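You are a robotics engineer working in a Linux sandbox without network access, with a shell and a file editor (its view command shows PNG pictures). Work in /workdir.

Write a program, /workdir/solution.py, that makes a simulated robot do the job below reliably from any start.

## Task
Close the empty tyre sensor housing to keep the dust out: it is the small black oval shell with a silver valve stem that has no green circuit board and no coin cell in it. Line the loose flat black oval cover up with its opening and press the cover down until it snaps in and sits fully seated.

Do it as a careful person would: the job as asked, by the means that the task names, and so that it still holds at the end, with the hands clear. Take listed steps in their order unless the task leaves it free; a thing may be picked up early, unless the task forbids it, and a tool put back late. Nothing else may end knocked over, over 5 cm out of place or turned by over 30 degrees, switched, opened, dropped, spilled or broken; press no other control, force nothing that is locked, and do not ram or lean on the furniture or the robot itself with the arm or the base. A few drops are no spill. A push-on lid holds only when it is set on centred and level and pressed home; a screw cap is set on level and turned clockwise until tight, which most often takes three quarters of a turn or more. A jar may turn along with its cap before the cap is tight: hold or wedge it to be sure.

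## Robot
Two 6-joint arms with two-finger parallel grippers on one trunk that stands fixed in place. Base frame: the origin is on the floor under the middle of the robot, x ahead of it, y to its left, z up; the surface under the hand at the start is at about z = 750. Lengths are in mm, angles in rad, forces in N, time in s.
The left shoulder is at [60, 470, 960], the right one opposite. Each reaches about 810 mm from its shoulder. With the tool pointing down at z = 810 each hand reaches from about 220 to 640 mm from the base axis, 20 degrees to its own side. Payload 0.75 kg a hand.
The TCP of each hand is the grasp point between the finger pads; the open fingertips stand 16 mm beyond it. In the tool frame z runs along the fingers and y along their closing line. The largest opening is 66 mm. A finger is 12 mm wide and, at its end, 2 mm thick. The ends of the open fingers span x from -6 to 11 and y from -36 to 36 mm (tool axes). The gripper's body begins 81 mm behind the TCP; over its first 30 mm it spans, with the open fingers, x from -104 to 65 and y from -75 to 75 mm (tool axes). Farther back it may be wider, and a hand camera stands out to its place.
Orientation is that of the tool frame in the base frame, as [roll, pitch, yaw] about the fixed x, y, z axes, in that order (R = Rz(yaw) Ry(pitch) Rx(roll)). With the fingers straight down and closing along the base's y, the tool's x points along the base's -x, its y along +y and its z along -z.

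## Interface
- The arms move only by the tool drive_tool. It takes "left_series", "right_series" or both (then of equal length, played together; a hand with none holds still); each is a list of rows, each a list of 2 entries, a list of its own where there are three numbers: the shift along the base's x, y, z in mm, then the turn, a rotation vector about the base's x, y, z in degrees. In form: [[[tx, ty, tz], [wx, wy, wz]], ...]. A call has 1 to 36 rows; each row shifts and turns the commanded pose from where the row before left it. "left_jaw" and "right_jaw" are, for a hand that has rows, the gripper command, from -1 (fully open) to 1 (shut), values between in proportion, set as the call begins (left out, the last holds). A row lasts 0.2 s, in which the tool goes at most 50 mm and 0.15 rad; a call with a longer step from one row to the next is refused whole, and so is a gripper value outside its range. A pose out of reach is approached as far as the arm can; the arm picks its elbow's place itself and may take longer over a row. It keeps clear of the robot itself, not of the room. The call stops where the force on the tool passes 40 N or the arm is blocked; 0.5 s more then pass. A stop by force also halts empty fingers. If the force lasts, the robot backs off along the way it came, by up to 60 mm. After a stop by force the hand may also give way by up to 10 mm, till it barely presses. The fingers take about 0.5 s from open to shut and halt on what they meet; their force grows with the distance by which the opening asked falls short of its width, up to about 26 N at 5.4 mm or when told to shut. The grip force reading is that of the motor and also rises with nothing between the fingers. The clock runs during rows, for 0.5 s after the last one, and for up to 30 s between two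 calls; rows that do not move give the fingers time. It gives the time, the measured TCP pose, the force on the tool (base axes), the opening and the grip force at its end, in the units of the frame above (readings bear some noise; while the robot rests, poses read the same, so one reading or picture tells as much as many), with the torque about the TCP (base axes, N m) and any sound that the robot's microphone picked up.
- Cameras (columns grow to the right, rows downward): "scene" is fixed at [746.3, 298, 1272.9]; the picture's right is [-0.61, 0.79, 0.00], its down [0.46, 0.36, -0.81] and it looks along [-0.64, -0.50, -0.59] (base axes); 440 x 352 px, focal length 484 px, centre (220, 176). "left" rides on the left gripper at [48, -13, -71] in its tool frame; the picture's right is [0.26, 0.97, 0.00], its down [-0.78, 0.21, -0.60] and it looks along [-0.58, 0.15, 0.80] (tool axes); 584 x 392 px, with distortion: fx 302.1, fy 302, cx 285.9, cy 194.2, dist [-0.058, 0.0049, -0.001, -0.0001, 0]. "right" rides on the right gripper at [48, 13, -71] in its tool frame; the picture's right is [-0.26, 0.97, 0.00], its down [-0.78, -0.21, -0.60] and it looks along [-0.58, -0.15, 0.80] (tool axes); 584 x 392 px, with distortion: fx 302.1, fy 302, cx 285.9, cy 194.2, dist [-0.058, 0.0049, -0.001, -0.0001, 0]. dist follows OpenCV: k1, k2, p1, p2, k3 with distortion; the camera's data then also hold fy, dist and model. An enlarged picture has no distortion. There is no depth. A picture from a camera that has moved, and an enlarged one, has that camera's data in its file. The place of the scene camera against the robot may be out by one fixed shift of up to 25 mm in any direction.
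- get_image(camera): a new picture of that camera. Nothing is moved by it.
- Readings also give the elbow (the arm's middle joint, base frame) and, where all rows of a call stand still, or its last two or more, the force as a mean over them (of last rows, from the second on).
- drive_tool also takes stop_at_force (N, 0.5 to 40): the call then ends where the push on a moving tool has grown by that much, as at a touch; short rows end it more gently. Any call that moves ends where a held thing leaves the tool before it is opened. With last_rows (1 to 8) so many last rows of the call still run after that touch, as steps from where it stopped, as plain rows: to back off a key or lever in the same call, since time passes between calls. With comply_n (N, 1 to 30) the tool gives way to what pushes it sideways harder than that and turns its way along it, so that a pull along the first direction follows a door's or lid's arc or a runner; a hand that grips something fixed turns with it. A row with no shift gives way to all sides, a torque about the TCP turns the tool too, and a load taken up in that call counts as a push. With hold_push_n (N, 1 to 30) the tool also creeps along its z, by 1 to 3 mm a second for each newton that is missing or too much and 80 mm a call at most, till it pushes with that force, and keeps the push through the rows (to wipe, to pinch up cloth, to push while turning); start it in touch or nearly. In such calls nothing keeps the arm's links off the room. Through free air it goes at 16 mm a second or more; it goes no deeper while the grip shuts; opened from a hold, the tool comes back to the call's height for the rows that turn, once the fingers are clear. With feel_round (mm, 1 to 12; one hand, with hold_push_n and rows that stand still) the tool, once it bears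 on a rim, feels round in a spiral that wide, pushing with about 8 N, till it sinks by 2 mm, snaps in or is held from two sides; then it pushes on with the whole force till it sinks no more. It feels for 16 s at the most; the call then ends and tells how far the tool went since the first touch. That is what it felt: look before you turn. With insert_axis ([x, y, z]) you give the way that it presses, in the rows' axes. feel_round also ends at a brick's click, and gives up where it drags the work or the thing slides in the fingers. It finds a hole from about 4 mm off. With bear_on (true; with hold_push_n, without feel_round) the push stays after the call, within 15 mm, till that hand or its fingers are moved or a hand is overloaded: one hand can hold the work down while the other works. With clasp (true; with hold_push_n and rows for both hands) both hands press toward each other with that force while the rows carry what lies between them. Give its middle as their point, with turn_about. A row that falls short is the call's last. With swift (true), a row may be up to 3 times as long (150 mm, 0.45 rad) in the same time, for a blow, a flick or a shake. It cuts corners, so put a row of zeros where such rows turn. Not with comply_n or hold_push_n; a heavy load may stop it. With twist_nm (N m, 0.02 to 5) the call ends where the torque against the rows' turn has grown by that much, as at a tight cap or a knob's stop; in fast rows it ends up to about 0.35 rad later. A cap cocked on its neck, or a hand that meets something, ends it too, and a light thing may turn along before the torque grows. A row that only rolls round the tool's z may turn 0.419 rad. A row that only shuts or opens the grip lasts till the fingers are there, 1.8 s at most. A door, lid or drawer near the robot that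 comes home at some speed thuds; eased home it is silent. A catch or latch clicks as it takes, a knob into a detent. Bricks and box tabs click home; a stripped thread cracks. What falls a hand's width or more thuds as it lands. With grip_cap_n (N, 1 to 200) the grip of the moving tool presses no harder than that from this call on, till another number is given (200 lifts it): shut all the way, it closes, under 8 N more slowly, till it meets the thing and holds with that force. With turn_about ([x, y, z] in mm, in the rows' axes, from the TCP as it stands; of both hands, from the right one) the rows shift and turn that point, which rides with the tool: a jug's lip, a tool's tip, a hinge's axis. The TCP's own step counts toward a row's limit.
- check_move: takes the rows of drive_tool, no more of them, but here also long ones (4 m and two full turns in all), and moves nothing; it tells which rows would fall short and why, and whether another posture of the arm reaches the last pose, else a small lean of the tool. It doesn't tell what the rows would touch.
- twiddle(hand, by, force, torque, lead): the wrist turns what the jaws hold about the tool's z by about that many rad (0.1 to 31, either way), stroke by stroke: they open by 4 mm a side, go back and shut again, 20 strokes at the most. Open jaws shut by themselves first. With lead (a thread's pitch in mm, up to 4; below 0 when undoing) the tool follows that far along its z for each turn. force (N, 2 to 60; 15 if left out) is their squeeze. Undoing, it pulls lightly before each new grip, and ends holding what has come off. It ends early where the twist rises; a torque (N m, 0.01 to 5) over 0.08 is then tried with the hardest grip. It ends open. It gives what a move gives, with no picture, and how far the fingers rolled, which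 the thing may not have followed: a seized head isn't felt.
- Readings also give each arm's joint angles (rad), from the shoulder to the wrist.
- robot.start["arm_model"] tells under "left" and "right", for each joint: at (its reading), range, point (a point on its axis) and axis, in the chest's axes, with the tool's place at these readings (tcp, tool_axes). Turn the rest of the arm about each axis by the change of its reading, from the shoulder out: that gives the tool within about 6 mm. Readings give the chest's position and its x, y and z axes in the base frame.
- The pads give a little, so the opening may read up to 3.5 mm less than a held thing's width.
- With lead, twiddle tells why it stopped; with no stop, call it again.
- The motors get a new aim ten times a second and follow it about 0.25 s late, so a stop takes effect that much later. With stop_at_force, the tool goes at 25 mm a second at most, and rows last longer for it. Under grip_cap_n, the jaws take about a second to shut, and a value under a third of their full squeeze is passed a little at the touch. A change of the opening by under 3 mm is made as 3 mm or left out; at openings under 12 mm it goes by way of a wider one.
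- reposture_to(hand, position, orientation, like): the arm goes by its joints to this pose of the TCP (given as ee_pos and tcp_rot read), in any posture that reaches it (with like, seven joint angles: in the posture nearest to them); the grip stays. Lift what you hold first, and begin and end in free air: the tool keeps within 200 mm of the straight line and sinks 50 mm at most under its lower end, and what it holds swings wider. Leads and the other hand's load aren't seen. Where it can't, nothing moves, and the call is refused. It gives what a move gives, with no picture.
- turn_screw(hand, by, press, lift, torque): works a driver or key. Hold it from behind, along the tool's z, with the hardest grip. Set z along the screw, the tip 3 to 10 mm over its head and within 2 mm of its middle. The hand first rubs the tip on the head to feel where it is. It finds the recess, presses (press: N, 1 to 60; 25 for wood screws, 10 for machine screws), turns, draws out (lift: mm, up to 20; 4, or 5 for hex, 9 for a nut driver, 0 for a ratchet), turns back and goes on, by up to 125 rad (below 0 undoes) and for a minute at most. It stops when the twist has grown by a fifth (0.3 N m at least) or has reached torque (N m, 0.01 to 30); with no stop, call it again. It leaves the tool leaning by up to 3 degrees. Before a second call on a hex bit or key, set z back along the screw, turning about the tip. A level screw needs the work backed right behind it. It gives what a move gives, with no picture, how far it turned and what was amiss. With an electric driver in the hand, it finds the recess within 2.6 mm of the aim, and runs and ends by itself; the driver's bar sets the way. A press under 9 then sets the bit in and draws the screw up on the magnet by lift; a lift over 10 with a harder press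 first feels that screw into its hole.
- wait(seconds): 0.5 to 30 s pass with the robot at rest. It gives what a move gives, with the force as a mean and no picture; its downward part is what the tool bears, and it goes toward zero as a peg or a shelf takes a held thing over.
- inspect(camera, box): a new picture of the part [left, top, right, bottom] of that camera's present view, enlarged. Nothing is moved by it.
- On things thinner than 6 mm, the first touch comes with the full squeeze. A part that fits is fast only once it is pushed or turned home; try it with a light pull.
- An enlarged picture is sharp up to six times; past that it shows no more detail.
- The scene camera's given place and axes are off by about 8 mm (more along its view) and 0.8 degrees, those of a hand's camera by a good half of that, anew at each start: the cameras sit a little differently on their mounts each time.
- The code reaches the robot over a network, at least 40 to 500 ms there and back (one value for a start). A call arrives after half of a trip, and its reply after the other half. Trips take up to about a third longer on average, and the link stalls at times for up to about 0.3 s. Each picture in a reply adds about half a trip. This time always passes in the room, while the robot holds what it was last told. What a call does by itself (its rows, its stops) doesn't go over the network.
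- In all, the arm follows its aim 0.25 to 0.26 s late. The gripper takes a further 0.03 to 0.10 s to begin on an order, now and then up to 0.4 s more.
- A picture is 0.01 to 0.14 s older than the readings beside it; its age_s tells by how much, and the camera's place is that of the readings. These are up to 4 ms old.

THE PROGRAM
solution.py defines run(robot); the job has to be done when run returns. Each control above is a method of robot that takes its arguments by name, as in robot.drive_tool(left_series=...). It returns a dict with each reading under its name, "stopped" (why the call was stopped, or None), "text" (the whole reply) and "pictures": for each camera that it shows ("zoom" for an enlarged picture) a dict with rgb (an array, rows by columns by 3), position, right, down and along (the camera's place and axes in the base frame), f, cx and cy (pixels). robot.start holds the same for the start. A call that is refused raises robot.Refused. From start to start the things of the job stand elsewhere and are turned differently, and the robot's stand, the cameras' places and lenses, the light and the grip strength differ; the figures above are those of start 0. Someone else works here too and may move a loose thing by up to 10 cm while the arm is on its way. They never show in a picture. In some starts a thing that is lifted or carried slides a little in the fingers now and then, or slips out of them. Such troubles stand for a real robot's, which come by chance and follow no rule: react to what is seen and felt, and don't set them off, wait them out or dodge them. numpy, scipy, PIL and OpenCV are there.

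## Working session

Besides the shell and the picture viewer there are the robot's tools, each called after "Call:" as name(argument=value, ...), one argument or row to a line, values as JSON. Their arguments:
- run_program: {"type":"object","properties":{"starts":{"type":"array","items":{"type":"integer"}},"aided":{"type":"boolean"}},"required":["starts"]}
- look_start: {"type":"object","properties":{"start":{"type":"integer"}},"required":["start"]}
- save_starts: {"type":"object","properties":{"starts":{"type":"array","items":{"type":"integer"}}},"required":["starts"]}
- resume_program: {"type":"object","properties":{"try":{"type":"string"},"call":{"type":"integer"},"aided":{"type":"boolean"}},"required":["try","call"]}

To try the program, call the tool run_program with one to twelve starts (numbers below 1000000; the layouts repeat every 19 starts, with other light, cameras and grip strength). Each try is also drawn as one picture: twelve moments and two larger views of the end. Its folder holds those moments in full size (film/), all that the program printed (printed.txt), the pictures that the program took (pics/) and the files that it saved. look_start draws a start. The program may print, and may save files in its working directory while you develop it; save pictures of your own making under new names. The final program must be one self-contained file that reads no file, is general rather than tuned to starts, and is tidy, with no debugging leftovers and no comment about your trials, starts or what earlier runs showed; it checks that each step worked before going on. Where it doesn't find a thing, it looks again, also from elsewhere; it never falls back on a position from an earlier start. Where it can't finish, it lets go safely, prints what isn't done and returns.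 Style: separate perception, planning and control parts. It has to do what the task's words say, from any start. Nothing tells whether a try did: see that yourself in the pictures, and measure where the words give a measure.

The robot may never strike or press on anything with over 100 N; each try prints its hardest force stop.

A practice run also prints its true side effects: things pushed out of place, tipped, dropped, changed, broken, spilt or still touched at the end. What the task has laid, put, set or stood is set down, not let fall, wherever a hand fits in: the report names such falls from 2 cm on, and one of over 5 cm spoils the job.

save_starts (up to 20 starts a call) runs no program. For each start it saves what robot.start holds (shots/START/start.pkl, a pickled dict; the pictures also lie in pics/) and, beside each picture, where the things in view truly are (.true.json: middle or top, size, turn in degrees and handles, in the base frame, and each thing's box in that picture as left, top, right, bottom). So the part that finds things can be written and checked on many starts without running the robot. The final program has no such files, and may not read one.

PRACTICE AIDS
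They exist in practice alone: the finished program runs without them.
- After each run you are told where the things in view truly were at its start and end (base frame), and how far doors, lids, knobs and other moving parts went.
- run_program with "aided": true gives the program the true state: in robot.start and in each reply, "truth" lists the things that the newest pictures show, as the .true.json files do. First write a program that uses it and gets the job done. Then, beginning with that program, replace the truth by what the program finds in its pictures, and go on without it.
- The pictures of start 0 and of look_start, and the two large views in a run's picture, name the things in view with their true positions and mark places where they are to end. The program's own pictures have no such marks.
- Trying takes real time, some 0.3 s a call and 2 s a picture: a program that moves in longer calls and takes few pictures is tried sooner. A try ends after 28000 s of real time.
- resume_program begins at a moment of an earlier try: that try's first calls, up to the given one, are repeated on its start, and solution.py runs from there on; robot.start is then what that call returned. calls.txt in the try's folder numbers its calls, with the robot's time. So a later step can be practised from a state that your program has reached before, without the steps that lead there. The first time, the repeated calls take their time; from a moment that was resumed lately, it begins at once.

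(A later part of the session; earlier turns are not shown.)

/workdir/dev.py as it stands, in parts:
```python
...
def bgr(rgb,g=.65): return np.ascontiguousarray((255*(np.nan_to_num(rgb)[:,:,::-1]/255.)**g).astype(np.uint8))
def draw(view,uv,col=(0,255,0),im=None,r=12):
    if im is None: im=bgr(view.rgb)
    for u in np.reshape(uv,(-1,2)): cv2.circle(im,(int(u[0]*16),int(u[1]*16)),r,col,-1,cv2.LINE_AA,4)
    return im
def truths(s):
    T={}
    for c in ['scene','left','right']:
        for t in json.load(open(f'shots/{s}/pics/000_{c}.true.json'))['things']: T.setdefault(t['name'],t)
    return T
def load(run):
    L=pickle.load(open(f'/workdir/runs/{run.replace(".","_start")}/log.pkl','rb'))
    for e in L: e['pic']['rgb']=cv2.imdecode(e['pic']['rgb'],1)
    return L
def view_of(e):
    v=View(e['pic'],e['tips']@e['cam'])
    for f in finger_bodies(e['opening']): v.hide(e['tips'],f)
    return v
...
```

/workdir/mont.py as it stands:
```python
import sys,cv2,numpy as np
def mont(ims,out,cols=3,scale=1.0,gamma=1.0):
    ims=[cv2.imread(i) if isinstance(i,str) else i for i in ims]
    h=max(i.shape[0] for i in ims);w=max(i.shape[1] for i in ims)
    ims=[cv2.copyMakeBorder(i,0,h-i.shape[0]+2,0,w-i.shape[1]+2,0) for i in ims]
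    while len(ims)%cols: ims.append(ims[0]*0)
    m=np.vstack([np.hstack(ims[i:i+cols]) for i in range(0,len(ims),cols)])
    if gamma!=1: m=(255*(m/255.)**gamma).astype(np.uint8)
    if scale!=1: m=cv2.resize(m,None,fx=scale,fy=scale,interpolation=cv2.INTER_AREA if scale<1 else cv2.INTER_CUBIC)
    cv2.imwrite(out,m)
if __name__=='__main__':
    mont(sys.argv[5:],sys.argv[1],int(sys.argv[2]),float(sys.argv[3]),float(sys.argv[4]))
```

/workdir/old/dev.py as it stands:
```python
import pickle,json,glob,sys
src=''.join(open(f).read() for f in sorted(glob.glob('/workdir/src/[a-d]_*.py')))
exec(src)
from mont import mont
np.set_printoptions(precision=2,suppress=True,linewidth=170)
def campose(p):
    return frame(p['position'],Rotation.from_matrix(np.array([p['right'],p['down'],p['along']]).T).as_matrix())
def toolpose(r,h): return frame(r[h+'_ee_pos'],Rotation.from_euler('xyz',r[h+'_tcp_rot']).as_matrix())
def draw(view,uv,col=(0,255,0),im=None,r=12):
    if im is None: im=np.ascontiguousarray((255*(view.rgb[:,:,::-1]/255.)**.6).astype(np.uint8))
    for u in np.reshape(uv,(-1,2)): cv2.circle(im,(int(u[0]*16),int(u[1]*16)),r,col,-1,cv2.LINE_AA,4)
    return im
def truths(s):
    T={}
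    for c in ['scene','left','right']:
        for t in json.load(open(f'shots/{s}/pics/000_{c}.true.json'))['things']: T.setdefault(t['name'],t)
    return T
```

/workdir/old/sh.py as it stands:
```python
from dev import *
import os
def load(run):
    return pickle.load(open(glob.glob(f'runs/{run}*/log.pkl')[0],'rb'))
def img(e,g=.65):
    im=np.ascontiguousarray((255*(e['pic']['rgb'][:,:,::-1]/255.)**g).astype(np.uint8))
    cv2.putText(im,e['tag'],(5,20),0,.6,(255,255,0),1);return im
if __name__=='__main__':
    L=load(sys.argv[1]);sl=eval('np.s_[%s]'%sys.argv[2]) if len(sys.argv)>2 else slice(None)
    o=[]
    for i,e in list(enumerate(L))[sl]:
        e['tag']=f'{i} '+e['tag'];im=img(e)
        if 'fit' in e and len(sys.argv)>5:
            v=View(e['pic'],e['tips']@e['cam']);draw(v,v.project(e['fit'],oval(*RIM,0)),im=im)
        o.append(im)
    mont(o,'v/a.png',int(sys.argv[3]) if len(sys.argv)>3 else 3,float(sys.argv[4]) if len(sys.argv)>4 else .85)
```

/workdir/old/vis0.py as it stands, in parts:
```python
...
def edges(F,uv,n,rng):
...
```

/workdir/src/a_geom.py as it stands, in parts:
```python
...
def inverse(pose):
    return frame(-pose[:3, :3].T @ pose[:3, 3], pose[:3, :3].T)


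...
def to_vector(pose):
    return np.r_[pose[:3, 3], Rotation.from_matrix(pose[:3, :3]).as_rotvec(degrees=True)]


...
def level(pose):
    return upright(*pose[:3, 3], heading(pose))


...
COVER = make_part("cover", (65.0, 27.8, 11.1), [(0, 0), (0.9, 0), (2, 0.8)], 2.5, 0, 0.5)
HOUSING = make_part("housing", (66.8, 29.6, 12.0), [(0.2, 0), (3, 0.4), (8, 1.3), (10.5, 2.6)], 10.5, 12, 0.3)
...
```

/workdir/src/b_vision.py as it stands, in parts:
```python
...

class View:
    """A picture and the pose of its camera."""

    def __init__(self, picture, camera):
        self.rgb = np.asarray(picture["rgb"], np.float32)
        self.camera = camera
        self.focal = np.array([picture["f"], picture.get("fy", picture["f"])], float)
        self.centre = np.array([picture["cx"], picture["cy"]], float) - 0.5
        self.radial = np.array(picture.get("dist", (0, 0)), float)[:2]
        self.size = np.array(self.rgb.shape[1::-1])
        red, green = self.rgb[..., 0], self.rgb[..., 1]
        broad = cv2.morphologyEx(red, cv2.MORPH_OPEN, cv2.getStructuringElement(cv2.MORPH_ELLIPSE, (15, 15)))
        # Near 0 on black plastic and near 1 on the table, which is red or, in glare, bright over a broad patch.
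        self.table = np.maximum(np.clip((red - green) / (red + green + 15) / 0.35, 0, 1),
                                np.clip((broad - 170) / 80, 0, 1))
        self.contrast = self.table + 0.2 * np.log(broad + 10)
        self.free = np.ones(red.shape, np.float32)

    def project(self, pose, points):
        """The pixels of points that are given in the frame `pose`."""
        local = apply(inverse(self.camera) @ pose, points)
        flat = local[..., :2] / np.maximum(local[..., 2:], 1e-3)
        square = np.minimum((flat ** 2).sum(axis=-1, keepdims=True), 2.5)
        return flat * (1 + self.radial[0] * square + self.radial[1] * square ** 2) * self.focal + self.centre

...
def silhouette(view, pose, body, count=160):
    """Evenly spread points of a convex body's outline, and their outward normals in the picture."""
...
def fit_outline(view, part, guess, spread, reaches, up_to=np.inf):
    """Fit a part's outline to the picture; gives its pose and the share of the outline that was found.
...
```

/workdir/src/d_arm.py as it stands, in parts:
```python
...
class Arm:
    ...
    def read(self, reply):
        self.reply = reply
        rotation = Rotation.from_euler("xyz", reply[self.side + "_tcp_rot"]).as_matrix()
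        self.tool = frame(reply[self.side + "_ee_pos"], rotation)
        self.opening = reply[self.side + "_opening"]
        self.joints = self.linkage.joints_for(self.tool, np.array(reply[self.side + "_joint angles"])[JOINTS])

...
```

```bash
cd /workdir && cat src/e_job.py; cat xlib.py x2.py dev.py sh.py t4.py
```

```text
# ---------------------------------------------------------------- the job

class Job:
    """The steps of the job; one hand works at a time while the other is parked."""

    LOOKOUTS = [(250, 110), (360, 120), (300, 20), (400, 220), (220, 220)]
    HOVER = 4.5

    def __init__(self, robot):
        self.hands = [Hand(robot, "left"), Hand(robot, "right")]
        self.hand = None
        self.housing = None
        self.held = None

    # ---- looking

    def prepare(self):
        for hand in self.hands:
            hand.anchor()
            self.park(hand)
            hand.mount = locate_camera([hand.start_picture, hand.picture()], hand.mount, hand.opening)

    def rise(self, hand):
        height = TABLE_HEIGHT + TRANSIT_HEIGHT - hand.tips[2, 3]
        if height > 15:
            hand.travel(within_reach(shift(z=height) @ hand.tips, hand.shoulder))

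    def park(self, hand):
        self.rise(hand)
        hand.skew = frame()
        hand.travel(upright(250, np.copysign(380, hand.shoulder[1, 3]), 950, 180), FULL_OPENING)

    def use(self, hand):
        if self.hand not in (None, hand):
            self.park(self.hand)
        self.hand = hand

    def nearest_hand(self, pose):
        return min(self.hands, key=lambda hand: span(pose, hand.shoulder))

    def survey(self):
        """The poses of the empty housing and the loose cover, from as many lookouts as it takes."""
        found = {}
        for x, y in self.LOOKOUTS:
            for hand in self.hands:
                self.use(hand)
                self.rise(hand)
                hand.skew = frame()
                hand.travel(upright(x, np.copysign(y, hand.shoulder[1, 3]), 980, 180), FULL_OPENING)
                table = shift(440, 0, TABLE_HEIGHT + 6)
                for guess in search_ovals(hand.view(hand.picture()), table, (220, 340), range(0, 180, 12), 2.0, 4):
                    if all(span(guess, pose) > 40 for pose in found.values()):
                        kind, pose = recognise(hand.close_up(guess, 32), guess) or (None, None)
                        if kind in ("cover", "housing"):
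                            found.setdefault(kind, pose)
                    if len(found) == 2:
                        return found["housing"], found["cover"]
        raise Setback("the housing and the cover were not both found")

    def sight(self, part, pose, reach):
        """Measure a part from where the hand is, and level the hand by it."""
        view = self.hand.close_up(pose, reach + 7)
        pose = measure(view, part, pose, reach)
        if pose is None:
            raise Setback(f"the {part.name} is not where it was")
        return self.hand.level_by(pose)

    def overlook(self, part, pose):
        """Go over a part and measure it from there."""
        hand = self.hand
        self.rise(hand)
        hand.skew = frame()
        pose = facing(pose, hand.shoulder)
        above = pose @ shift(45, 0, TRANSIT_HEIGHT - part.height)
        hand.travel(within_reach(above, hand.shoulder), FULL_OPENING)
        return self.sight(part, pose, 45)

    def approach(self, part, pose, opening):
        """Come down to just over the place where a part is held, measuring it on the way."""
        pose = self.overlook(part, pose)
        if overreach(pose @ shift(GRIP_PLACE), self.hand.shoulder) > 12:
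            raise Setback(f"the {part.name} is out of reach")
        for height, reach in ((45, 15), (20, 8)):
            self.hand.travel(pose @ shift(GRIP_PLACE, 0, height), opening)
            pose = self.sight(part, pose, reach)
        return pose

    # ---- handling the cover

    def pick_up(self, cover):
        hand = self.hand
        cover = self.approach(COVER, cover, 46)
        for _ in range(3):
            hand.settle(cover @ shift(GRIP_PLACE, 0, 7), 0.7, 1.5, 0.7)
            cover = self.sight(COVER, cover, 4)
            if span(hand.tips, cover @ shift(GRIP_PLACE)) < 1.5:
                break
        hand.touch(3)
        cover = self.sight(COVER, cover, 4)
        self.take(cover)

    def take(self, cover):
        """Shut the fingers on the cover and lift it."""
        hand = self.hand
        hand.grip(0)
        if abs(hand.opening - COVER.outline[1] + 1) > 2:
            raise Setback("the fingers missed the cover")
        self.held = shift((inverse(hand.tips) @ cover)[0, 3], 0, 2)
        hand.withdraw(CARRY_HEIGHT - 10)

    def measure_hold(self):
        """Find how the cover sits in the fingers; it needs the bare table behind it."""
        hand = self.hand
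        pose = hand.tips @ self.held
        view = hand.close_up(pose, 14)
        pose, share = fit_outline(view, COVER, pose, np.array([3, 1, 2, 2, 5, 3]), (6, 3, 1.5, 0.7, 0.5))
        if share < COVER.least_share:
            raise Setback("the cover sits badly in the fingers")
        self.held = inverse(hand.tips) @ pose

    def carry(self, goal):
        """Take the held cover to carrying height over a pose."""
        hand = self.hand
        above = goal @ inverse(self.held)
        above[2, 3] = TABLE_HEIGHT + CARRY_HEIGHT
        for pose in carry_path(hand.tips, above):
            hand.travel(pose)

    def put_down(self, shoulders):
        """Lay the held cover on a free spot that these arms reach."""
        spot = facing(free_spot(self.housing, shoulders, self.hand.tips), self.hand.shoulder)
        self.lay(spot)
        return spot

    def lay(self, spot):
        hand = self.hand
        self.carry(spot)
        self.measure_hold()
        hand.travel(spot @ shift(z=14) @ inverse(self.held))
        hand.touch(3)
        self.held = None
        hand.grip(40)
        hand.withdraw(CARRY_HEIGHT)

    def recover(self):
        """Get the hand clear after a setback, and lay the cover down if it is still held."""
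        hand = self.hand
        hand.withdraw(max(TABLE_HEIGHT + CARRY_HEIGHT - hand.tips[2, 3], 5))
        if self.held is not None and hand.opening > 20:
            self.put_down([hand.shoulder])
        self.held = None

import pickle,time,inspect as _i,functools
np.set_printoptions(precision=2,suppress=True,linewidth=190)
LOG=[]
DBG=open('dbg.txt','w')
def note(*a): print(*a,file=DBG,flush=True)
def where(n=3): return '<'.join(f.function for f in _i.stack(0)[2:9] if f.function not in('close_up','run','w','sight','f','<module>','_run_code','_run_module_code','run_path'))[:40]
_view=Hand.view
def _logged_view(self,picture):
    v=_view(self,picture)
    ok,jpg=cv2.imencode('.png',picture['rgb'])
    LOG.append(dict(tag=where(),pic=dict(picture,rgb=jpg),tips=self.tips,tool=self.tool,cam=self.mount,opening=self.opening,side=self.side,truth=getattr(self.robot,'truth',None),fits=[],call=getattr(self.robot,'calls',0)))
    v.entry=LOG[-1];v.index=len(LOG)-1
    return v
Hand.view=_logged_view
_fit=fit_outline
def fit_outline(view,part,guess,*a,**k):
    pose,share=_fit(view,part,guess,*a,**k)
    if hasattr(view,'entry'):
        e=view.entry;e['fits'].append((part.name,pose))
        note(f"[{view.index}] c{e['call']} {e['side'][0]} {e['tag'][:22]} {part.name[:4]} {share:.2f} rel",to_vector(inverse(e['tips'])@pose),'abs',pose[:3,3],round(heading(pose),1),to_vector(inverse(level(pose))@pose)[3:5])
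    return pose,share
_follow=RimPattern.follow
def follow(self,view,housing,reach):
    h,q=_follow(self,view,housing,reach);note(f'[{view.index}] follow {q:.2f}',to_vector(inverse(housing)@h)[:2]);return h,q
RimPattern.follow=follow
def spy(cls,name,after):
    f=getattr(cls,name)
    def w(self,*a,**k):
        t0=self.tips if hasattr(self,'tips') else None
        r=f(self,*a,**k);note('   ',name,*after(self,t0,r,a,k));return r
    setattr(cls,name,w)
spy(Arm,'bear_down',lambda s,t,r,a,k:(a[0],'moved',difference(s.tips,t),'z',round(s.tips[2,3],2),s.reply.get(s.side+'_mean force')))
spy(Arm,'grip',lambda s,t,r,a,k:(a[0],'->',s.opening,difference(s.tips,t)[:3]))
spy(Arm,'withdraw',lambda s,t,r,a,k:(round(a[0]),difference(s.tips,t)))
spy(Arm,'anchor',lambda s,t,r,a,k:(difference(s.tips,t),))
spy(Arm,'travel',lambda s,t,r,a,k:(s.side[0],a[0][:3,3].round(),round(heading(a[0])),'err',difference(s.tips,a[0])))
spy(Arm,'settle',lambda s,t,r,a,k:(r,difference(a[0],s.tips)))
class Proxy:
    def __init__(s,r): s.r=r;s.start=r.start;s.Refused=r.Refused;s.truth=None;s.calls=0;s.last={}
    def __getattr__(s,n):
        def f(**k):
            a=getattr(s.r,n)(**k);s.calls+=1
            if a.get('truth'):
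                s.truth=[t for t in a['truth'] if t['name'] in('sensor cover','empty sensor housing')]
                for t in s.truth:
                    d=(t['centre'],t['yaw'],t.get('tilt'),t['foot_top_z'])
                    if s.last.get(t['name'])!=d: s.last[t['name']]=d;note('      truth',t['name'][-7:],*d)
            ex=[l for l in a['text'].split('\n') if l.startswith(('heard','stopped'))]
            if ex or a['stopped']: note('   call',s.calls,n,ex,a['stopped'])
            return a
        return f
def dump(): pickle.dump(LOG,open('log.pkl','wb'))
def run(robot):
  robot=Proxy(robot)
  try:
    j=Job(robot);j.prepare()
    for k in range(4):
      try:
        H,C=j.survey();note(to_vector(H),to_vector(C));j.housing=H
        j.use(j.hands[0]);h=j.hand
        H=j.approach(HOUSING,H,66);note(to_vector(H),to_vector(h.skew));skew=h.skew
        v=h.close_up(H,25);side=[np.nanmean(v.sample(v.table,v.project(H,grid(3,6,.5)+[0,27*s,3]))) for s in(1,-1)];s=1 if side[0]>side[1] else -1
        j.housing=H;j.pick_up(C);j.measure_hold();note(to_vector(j.held),h.opening);h.skew=skew
        C=H@shift(0,44*s,-8);j.lay(C);break
      except Setback as e: note(repr(e));j.recover()
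    for h in j.hands:
        if span(H,h.shoulder)>575: continue
        j.use(h)
        for a in (0,180,90,-90):
            P=H@turn(Z,a)
            if P[:3,0]@toward(P,h.shoulder)<-.8: continue
            j.rise(h);h.skew=frame()
            H1,C1=H,C
            for x,y,z in ((45,0,100),(20,0,45),(20,0,22),(20,0,8),(20,10,22),(5,-10,22))[:6 if a in(0,180) else 2]:
                P=H1@turn(Z,a)
                if z<20 and overreach(P@shift(x),h.shoulder)>5: continue
                h.travel(within_reach(P@shift(x,y,z),h.shoulder),66 if z>10 else 44)
                r=20 if z>50 else 8
                vh=h.close_up(H1,r+6);vc=h.close_up(C1,r+6)
                a1=measure(vh,HOUSING,H1,r);a2=measure(vc,COVER,C1,r)
                vh.entry['pair']=(a1,a2)
                if a1 is not None: H1=level(a1)
                if a2 is not None: C1=level(a2)
                if a1 is not None and a2 is not None: note(h.side,a,x,y,z,to_vector(inverse(a2)@a1),to_vector(inverse(level(a2))@a2)[3:5])
    j.park(j.hand)
  except Exception as e: print(repr(e))
  finally: dump()
import pickle,json,glob,sys
src=''.join(open(f).read() for f in sorted(glob.glob('/workdir/src/[a-z]_*.py')))
exec(src)
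from mont import mont
np.set_printoptions(precision=2,suppress=True,linewidth=190)
def toolpose(r,h): return frame(r[h+'_ee_pos'],Rotation.from_euler('xyz',r[h+'_tcp_rot']).as_matrix())
def bgr(rgb,g=.65): return np.ascontiguousarray((255*(np.nan_to_num(rgb)[:,:,::-1]/255.)**g).astype(np.uint8))
def draw(view,uv,col=(0,255,0),im=None,r=12):
    if im is None: im=bgr(view.rgb)
    for u in np.reshape(uv,(-1,2)): cv2.circle(im,(int(u[0]*16),int(u[1]*16)),r,col,-1,cv2.LINE_AA,4)
    return im
def truths(s):
    T={}
    for c in ['scene','left','right']:
        for t in json.load(open(f'shots/{s}/pics/000_{c}.true.json'))['things']: T.setdefault(t['name'],t)
    return T
def load(run):
    L=pickle.load(open(f'/workdir/runs/{run.replace(".","_start")}/log.pkl','rb'))
    for e in L: e['pic']['rgb']=cv2.imdecode(e['pic']['rgb'],1)
    return L
def view_of(e):
    v=View(e['pic'],e['tips']@e['cam'])
    for f in finger_bodies(e['opening']): v.hide(e['tips'],f)
    return v
def label(im,t): cv2.putText(im,t,(5,20),0,.6,(255,255,0),1);return im
from dev import *
L=load(sys.argv[1]);sl=eval('np.r_[%s]'%sys.argv[2]) if len(sys.argv)>2 and sys.argv[2]!=':' else range(len(L))
o=[]
for i in sl:
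    if i>=len(L): break
    e=L[i];im=label(bgr(e['pic']['rgb']),f"{i} {e['side'][0]} {e['tag']}");v=view_of(e)
    for part,pose in e.get('fits',[]): draw(v,v.project(pose,silhouette(v,pose,(COVER if part=='cover' else HOUSING).body,50)[0]),im=im,r=16,col=(0,255,0) if part=='cover' else (255,255,0))
    o.append(im)
mont(o,'v/a.png',int(sys.argv[3]) if len(sys.argv)>3 else 4,float(sys.argv[4]) if len(sys.argv)>4 else .7)
from dev import *
L=load('024.29');M=load('024.5');o=[]
for e in (L[8],L[14],L[20],M[6],M[32]):
    v=view_of(e);im=bgr(v.rgb,1)
    for part,pose in e['fits']: draw(v,v.project(pose,silhouette(v,pose,HOUSING.body,50)[0]),im=im,r=16)
    lin=(v.rgb/255)**2.2;d=np.clip((lin[...,0]-1.15*lin[...,1])/.08,0,1)
    g=lambda a:cv2.cvtColor((255*np.clip(a,0,1)).astype(np.uint8),cv2.COLOR_GRAY2BGR)
    o+=[im,g(v.table),g(d)]
mont(o,'v/a.png',3,.75)
```

```bash
cd /workdir && ls runs runs/024_start29 runs/024_start5 && python3 sh.py 024.29 : 6 .4 && cp v/a.png v/b.png && python3 sh.py 024.5 : 7 .35
```

```text
runs:
002_start0
003_start10
004_start10
005_start10
006_start10
007_start10
008_start10
009_start10
010_start10
011_start10
012_start10
013_start10
014_start10
015_start10
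016_start10
017_start10
018_start10
019_start10
020_start10
021_start1
021_start11
021_start13
021_start16
021_start3
021_start7
022_start29
022_start5
023_start29
023_start5
024_start29
024_start5

runs/024_start29:
calls.txt
dbg.txt
film
film.png
log.pkl
pics
printed.txt
solution.py

runs/024_start5:
calls.txt
dbg.txt
film
film.png
log.pkl
pics
printed.txt
solution.py
```

View /workdir/v/b.png

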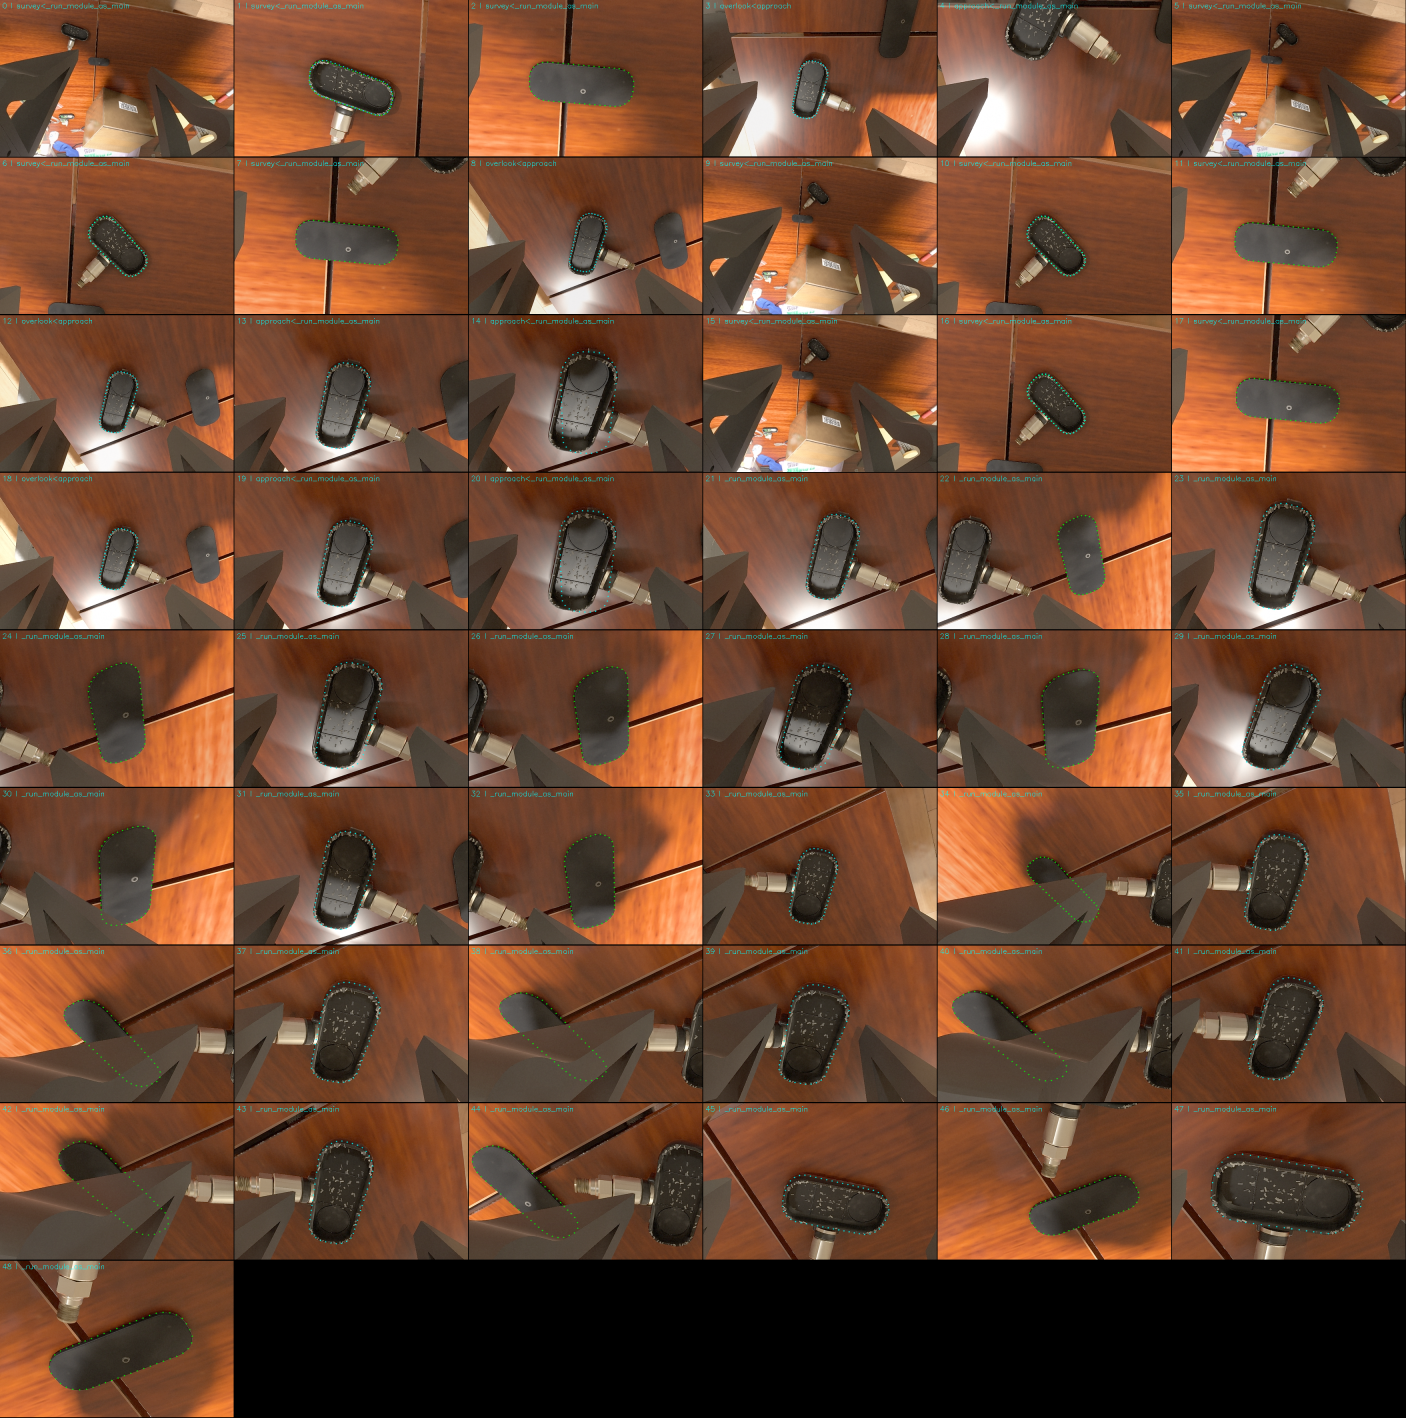

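View /workdir/v/a.png

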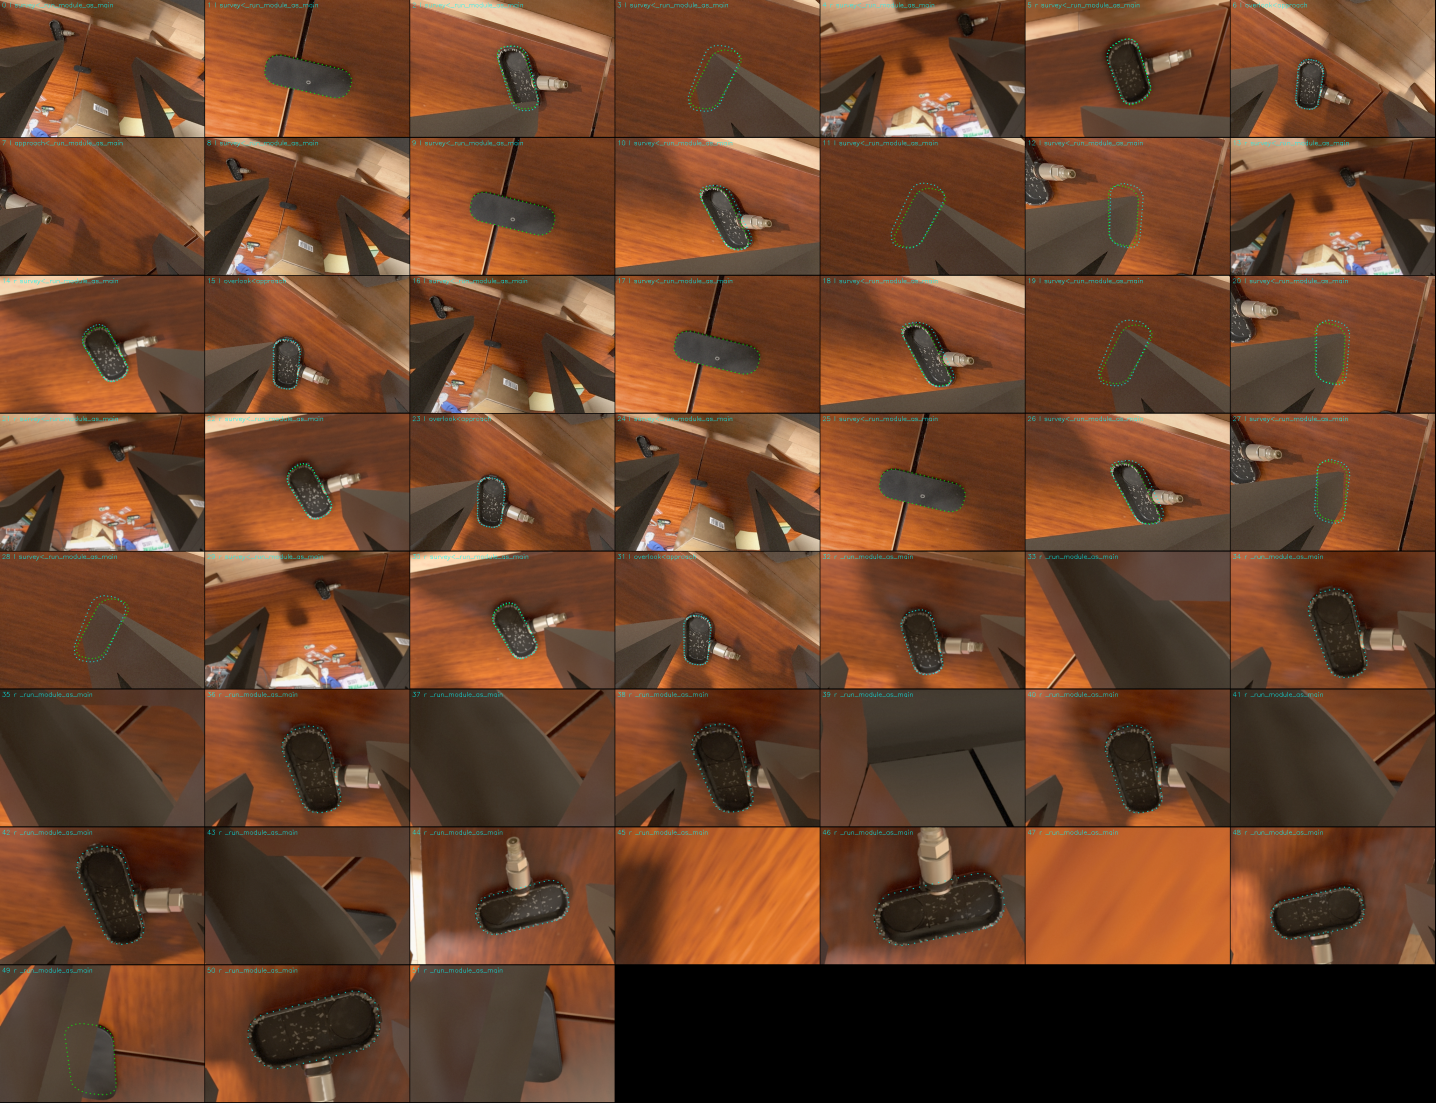

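```bash
cd /workdir && cat > t5.py <<'EOF'
from dev import *
L=load('024.29');M=load('024.5');o=[]
def newtable(rgb):
    rgb=cv2.GaussianBlur(rgb,(0,0),.7)
    red,green,blue=cv2.split(rgb)
    sel=(green>15)&(red<200)
    cast=np.percentile(((red+2)/(green+2))[sel],2)
    lin=(rgb/255)**2.2
    d=np.maximum(lin[...,0]-(cast*1.12)**2.2*lin[...,1],0)
    print(round(cast,2),end=' ')
    return d
for e in (L[14],L[27],L[28],M[36],M[44],M[6]):
    v=view_of(e);im=bgr(v.rgb,.8)
    d=newtable(v.rgb)
    g=lambda a:cv2.cvtColor((255*np.clip(a,0,1)).astype(np.uint8),cv2.COLOR_GRAY2BGR)
    o+=[im,g(v.table),g(d/(d+.015))]
mont(o,'v/a.png',3,.7)
EOF
python3 t5.py
```

```text
1.04 1.04 1.07 1.23 1.13 1.13 
```

View /workdir/v/a.png

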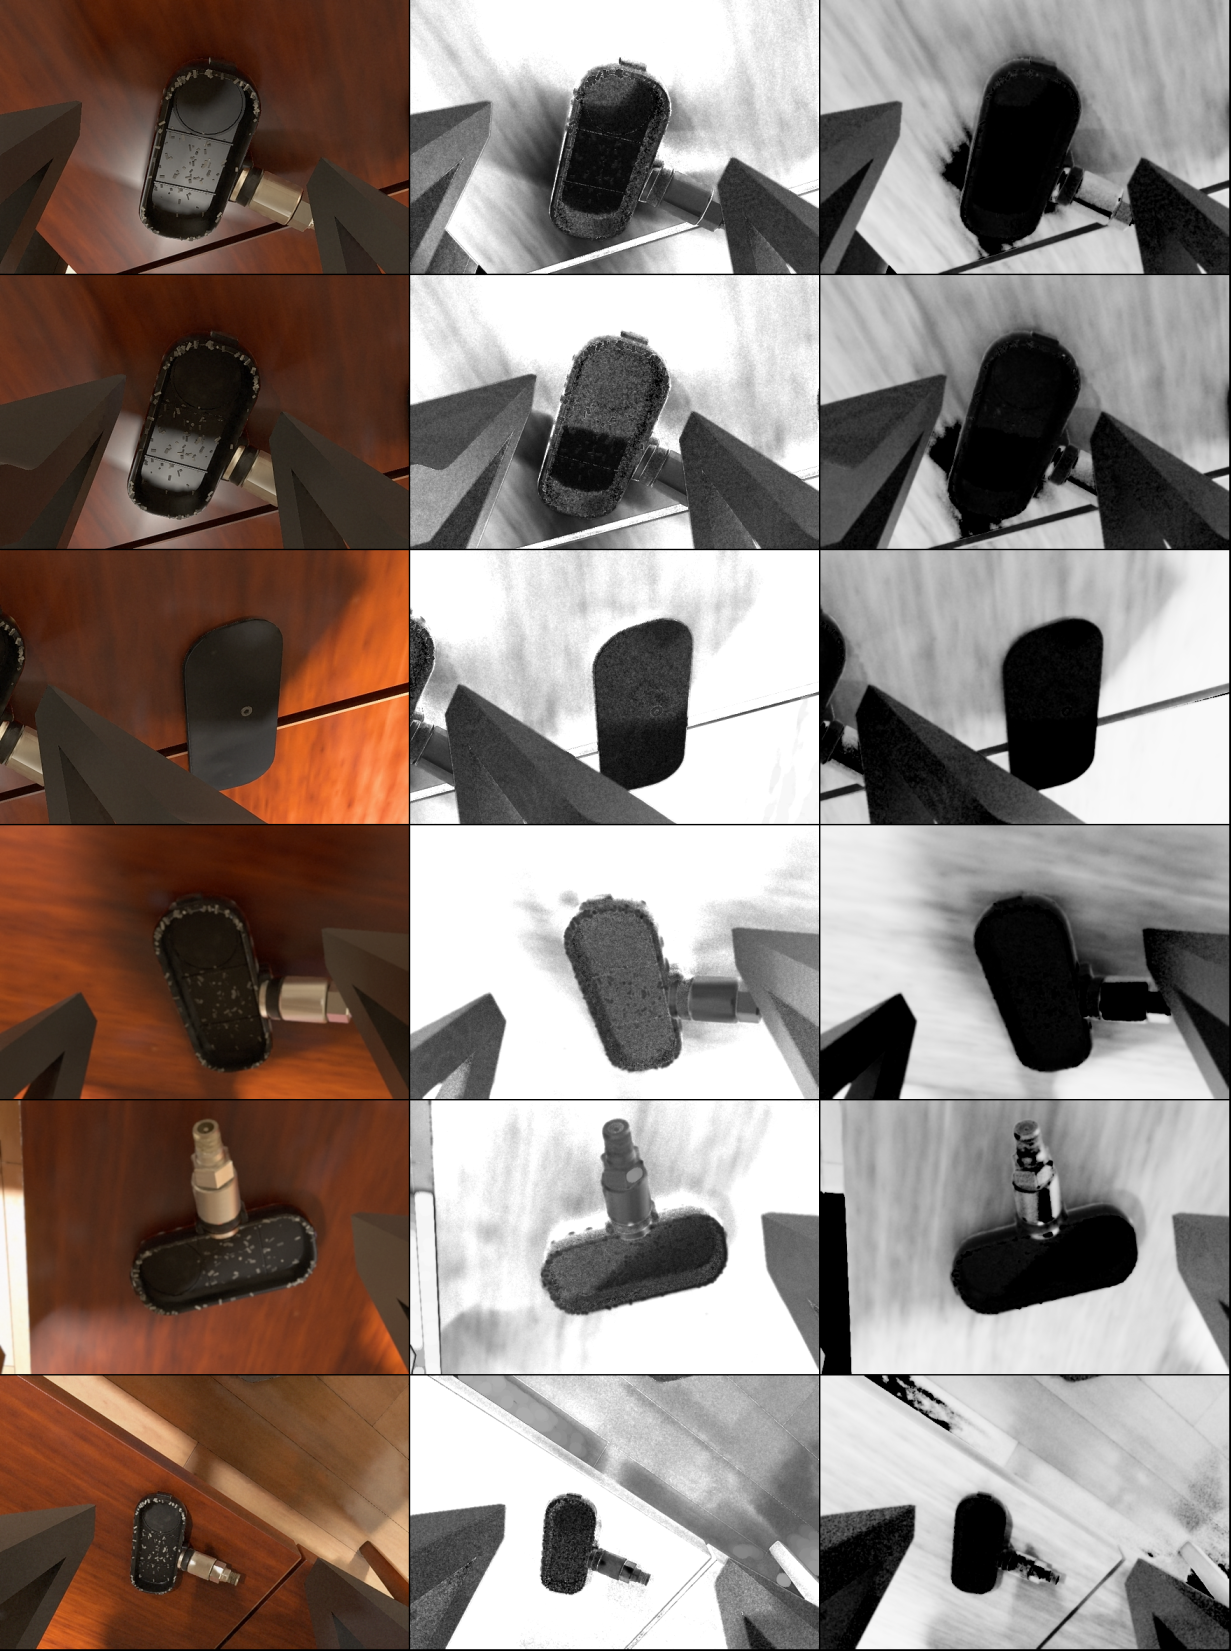

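```bash
cd /workdir && cat > t5.py <<'EOF'
from dev import *
L=load('024.29');M=load('024.5');o=[]
def newtable(rgb,m,p):
    rgb=cv2.GaussianBlur(rgb,(0,0),.7)
    red,green,blue=cv2.split(rgb)
    sel=(green>15)&(red<200)
    cast=np.percentile(((red+2)/(green+2))[sel],2)
    d=np.maximum((red/255)**p-(cast*m*green/255)**p,0)
    return d
for e in (L[14],L[27],L[12],M[36],M[46],L[0]):
    v=view_of(e);im=bgr(v.rgb,.8)
    d=newtable(v.rgb,1.0,2.2);d2=newtable(v.rgb,1.0,1)
    g=lambda a:cv2.cvtColor((255*np.clip(a,0,1)).astype(np.uint8),cv2.COLOR_GRAY2BGR)
    o+=[im,g(d/(d+.015)),g(d2/(d2+.1)*1.3)]
mont(o,'v/a.png',3,.7)
EOF
python3 t5.py
```

```text
(no output)
```

View /workdir/v/a.png

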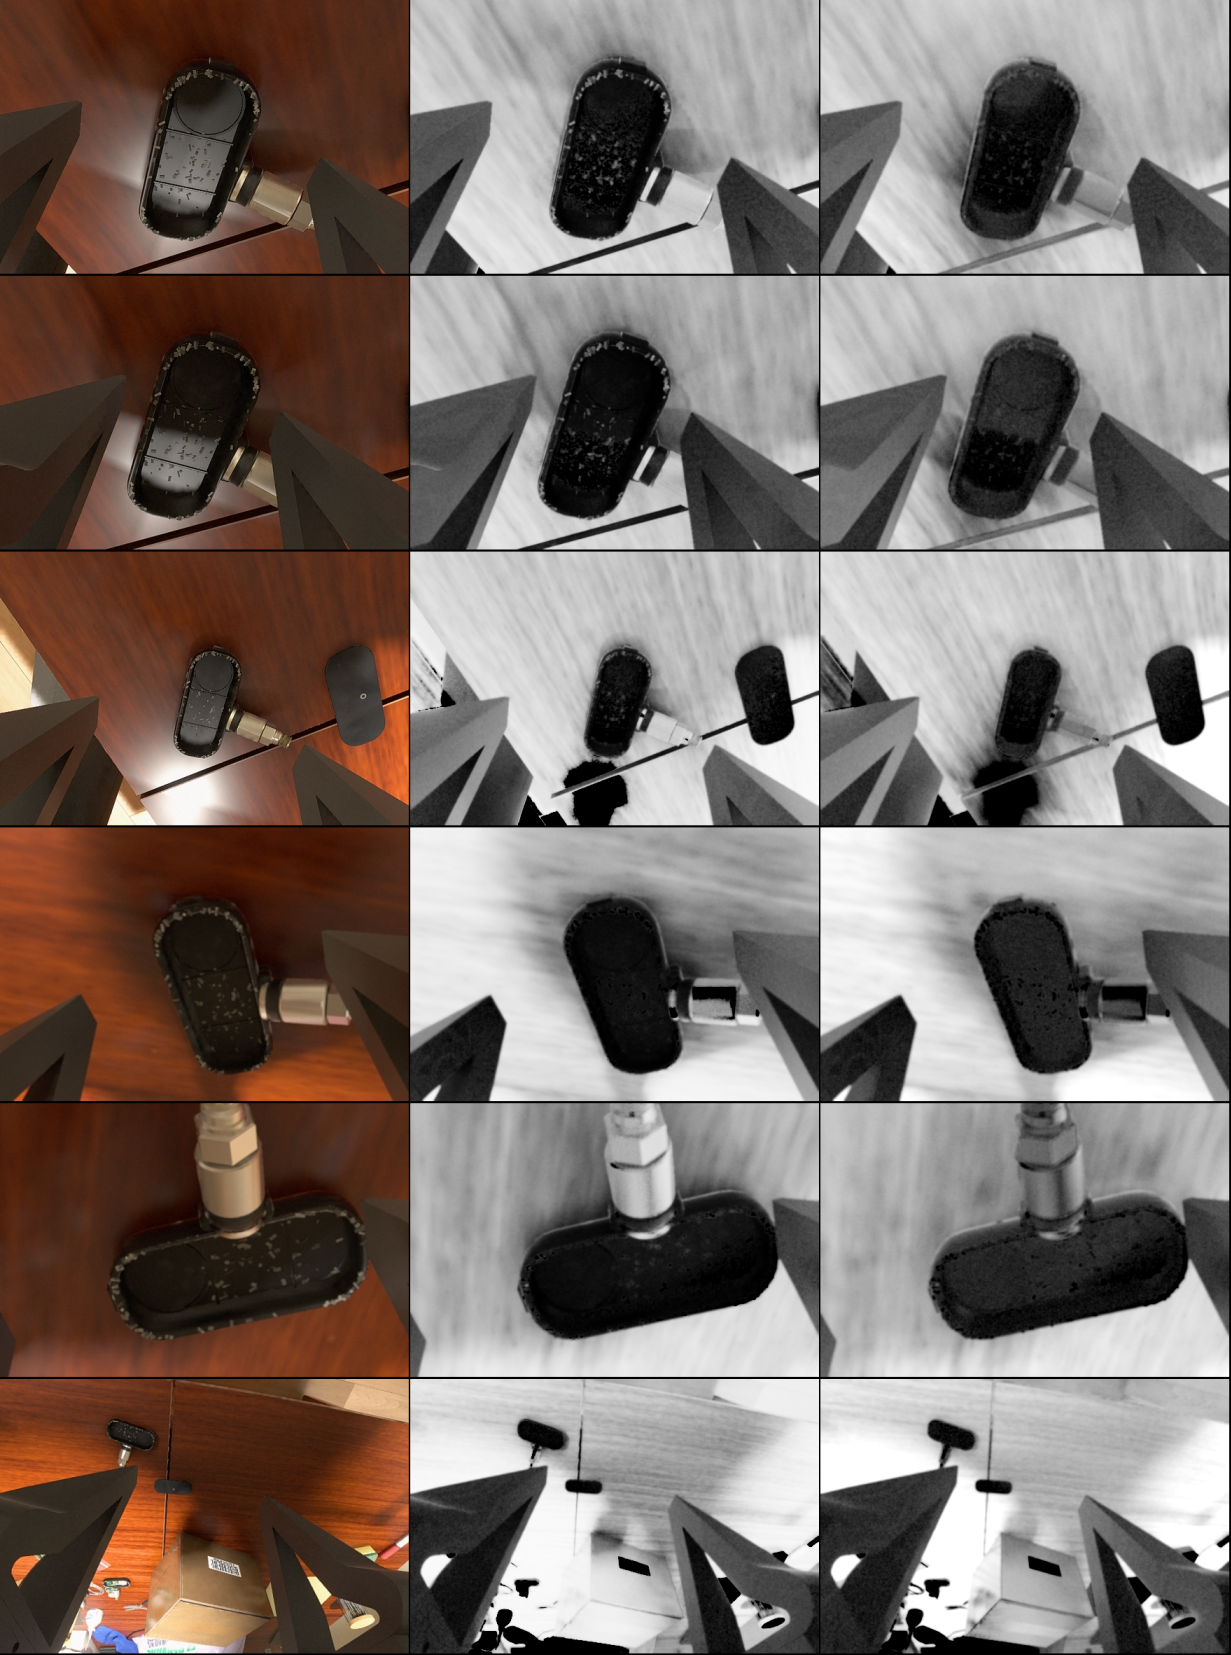

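```bash
cd /workdir && python3 - <<'EOF'
import re
s=open('src/b_vision.py').read()
old=s[s.index("        red, green = self.rgb[..., 0], self.rgb[..., 1]"):s.index("    def project(self")]
new='''        self.table, self.contrast = tell_table(self.rgb)
        self.free = np.ones(self.table.shape, np.float32)

'''
s=s.replace(old,new)
s=s.replace('''class View:''','''def tell_table(rgb):
    """Two maps that rise from black plastic to the table: one from 0 to 1, and one for finding edges.

    The table is told by the red light it gives beyond the grey of the plastic, which a sheen
    doesn't change, or in full glare by its brightness.
    """
    red, green, _ = cv2.split(cv2.GaussianBlur(rgb, (0, 0), 0.7) / 255)
    lit = (green > 0.06) & (red < 0.8)
    grey = np.percentile(red[lit] / green[lit], 2) if lit.any() else 1.0
    excess = np.maximum(red ** 2.2 - (grey * green) ** 2.2, 0).astype(np.float32)
    broad = cv2.morphologyEx(red, cv2.MORPH_OPEN, cv2.getStructuringElement(cv2.MORPH_ELLIPSE, (11, 11)))
    excess = np.minimum(excess, broad ** 2.2)
    table = np.maximum(excess / (excess + 0.02), np.clip((broad - 0.6) / 0.25, 0, 1))
    return table, table + 0.15 * np.log(broad + 0.04)


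class View:''')
open('src/b_vision.py','w').write(s)
EOF
cat > t6.py <<'EOF'
from dev import *
T=truths(10);print(T['empty sensor housing'],T['sensor cover'])
L=load('024.29');o=[]
for i in range(21,33,2):
    vh,vc=view_of(L[i]),view_of(L[i+1]);H,C=L[i]['pair']
    if H is None: H=L[i]['fits'][-1][1]
    H,s1=fit_outline(vh,HOUSING,H,np.array([3,3,8,3,3,3]),(2,1,.7,.5));C,s2=fit_outline(vc,COVER,C,np.array([3,3,8,3,3,3]),(2,1,.7,.5))
    print(i,round(s1,2),round(s2,2),to_vector(inverse(C)@H),to_vector(inverse(level(H))@H)[3:5],to_vector(inverse(level(C))@C)[3:5],to_vector(inverse(vh.camera)@H)[:3])
    if i in(23,25,27):
      for v,P,p in((vh,H,HOUSING),(vc,C,COVER)):
        im=cv2.cvtColor((255*np.clip(v.table,0,1)).astype(np.uint8),cv2.COLOR_GRAY2BGR)
        o.append(draw(v,v.project(P,silhouette(v,P,p.body,80)[0]),im=im,r=14))
mont(o,'v/a.png',2,1)
EOF
python3 t6.py
```

```text
{'name': 'empty sensor housing', 'centre': [334.0, 29.0, 763.0], 'size': [68.0, 69.0, 26.0], 'yaw': -104.0, 'tilt': 0, 'foot_top_z': [750.0, 776.0], 'box': [165, 241, 211, 274]} {'name': 'sensor cover', 'centre': [400.0, 100.0, 751.0], 'size': [65.0, 28.0, 3.0], 'yaw': -90.0, 'tilt': 0, 'foot_top_z': [750.0, 753.0], 'box': [179, 305, 220, 336]}
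21 0.59 0.72 [ 37.64  84.91  10.83  -2.69   1.67 -38.63] [-3.72  4.03] [1.57 3.05] [  2.35 -40.43 199.38]
23 0.56 0.64 [ 36.8   83.95  10.14  -0.4    1.33 -38.52] [-1.58  3.34] [0.78 2.23] [ -6.74 -27.54 150.46]
25 0.31 0.64 [ 36.6   83.48  11.9    5.46  -3.36 -35.09] [5.07 0.66] [0.41 2.4 ] [  0.3  -13.69 129.93]
27 0.29 0.65 [ 36.88  83.05  12.21   6.66  -4.72 -34.73] [ 6.71 -0.19] [0.53 2.41] [ -2.09  -3.82 120.86]
29 0.55 0.77 [ 37.02  84.64  10.34   0.24  -0.04 -38.42] [-0.76  2.4 ] [0.69 2.47] [  5.3   -8.33 133.69]
31 0.65 0.74 [ 36.88  84.05   9.28   0.07   2.24 -38.75] [-1.54  4.11] [0.58 2.12] [-11.42 -23.56 130.78]
```

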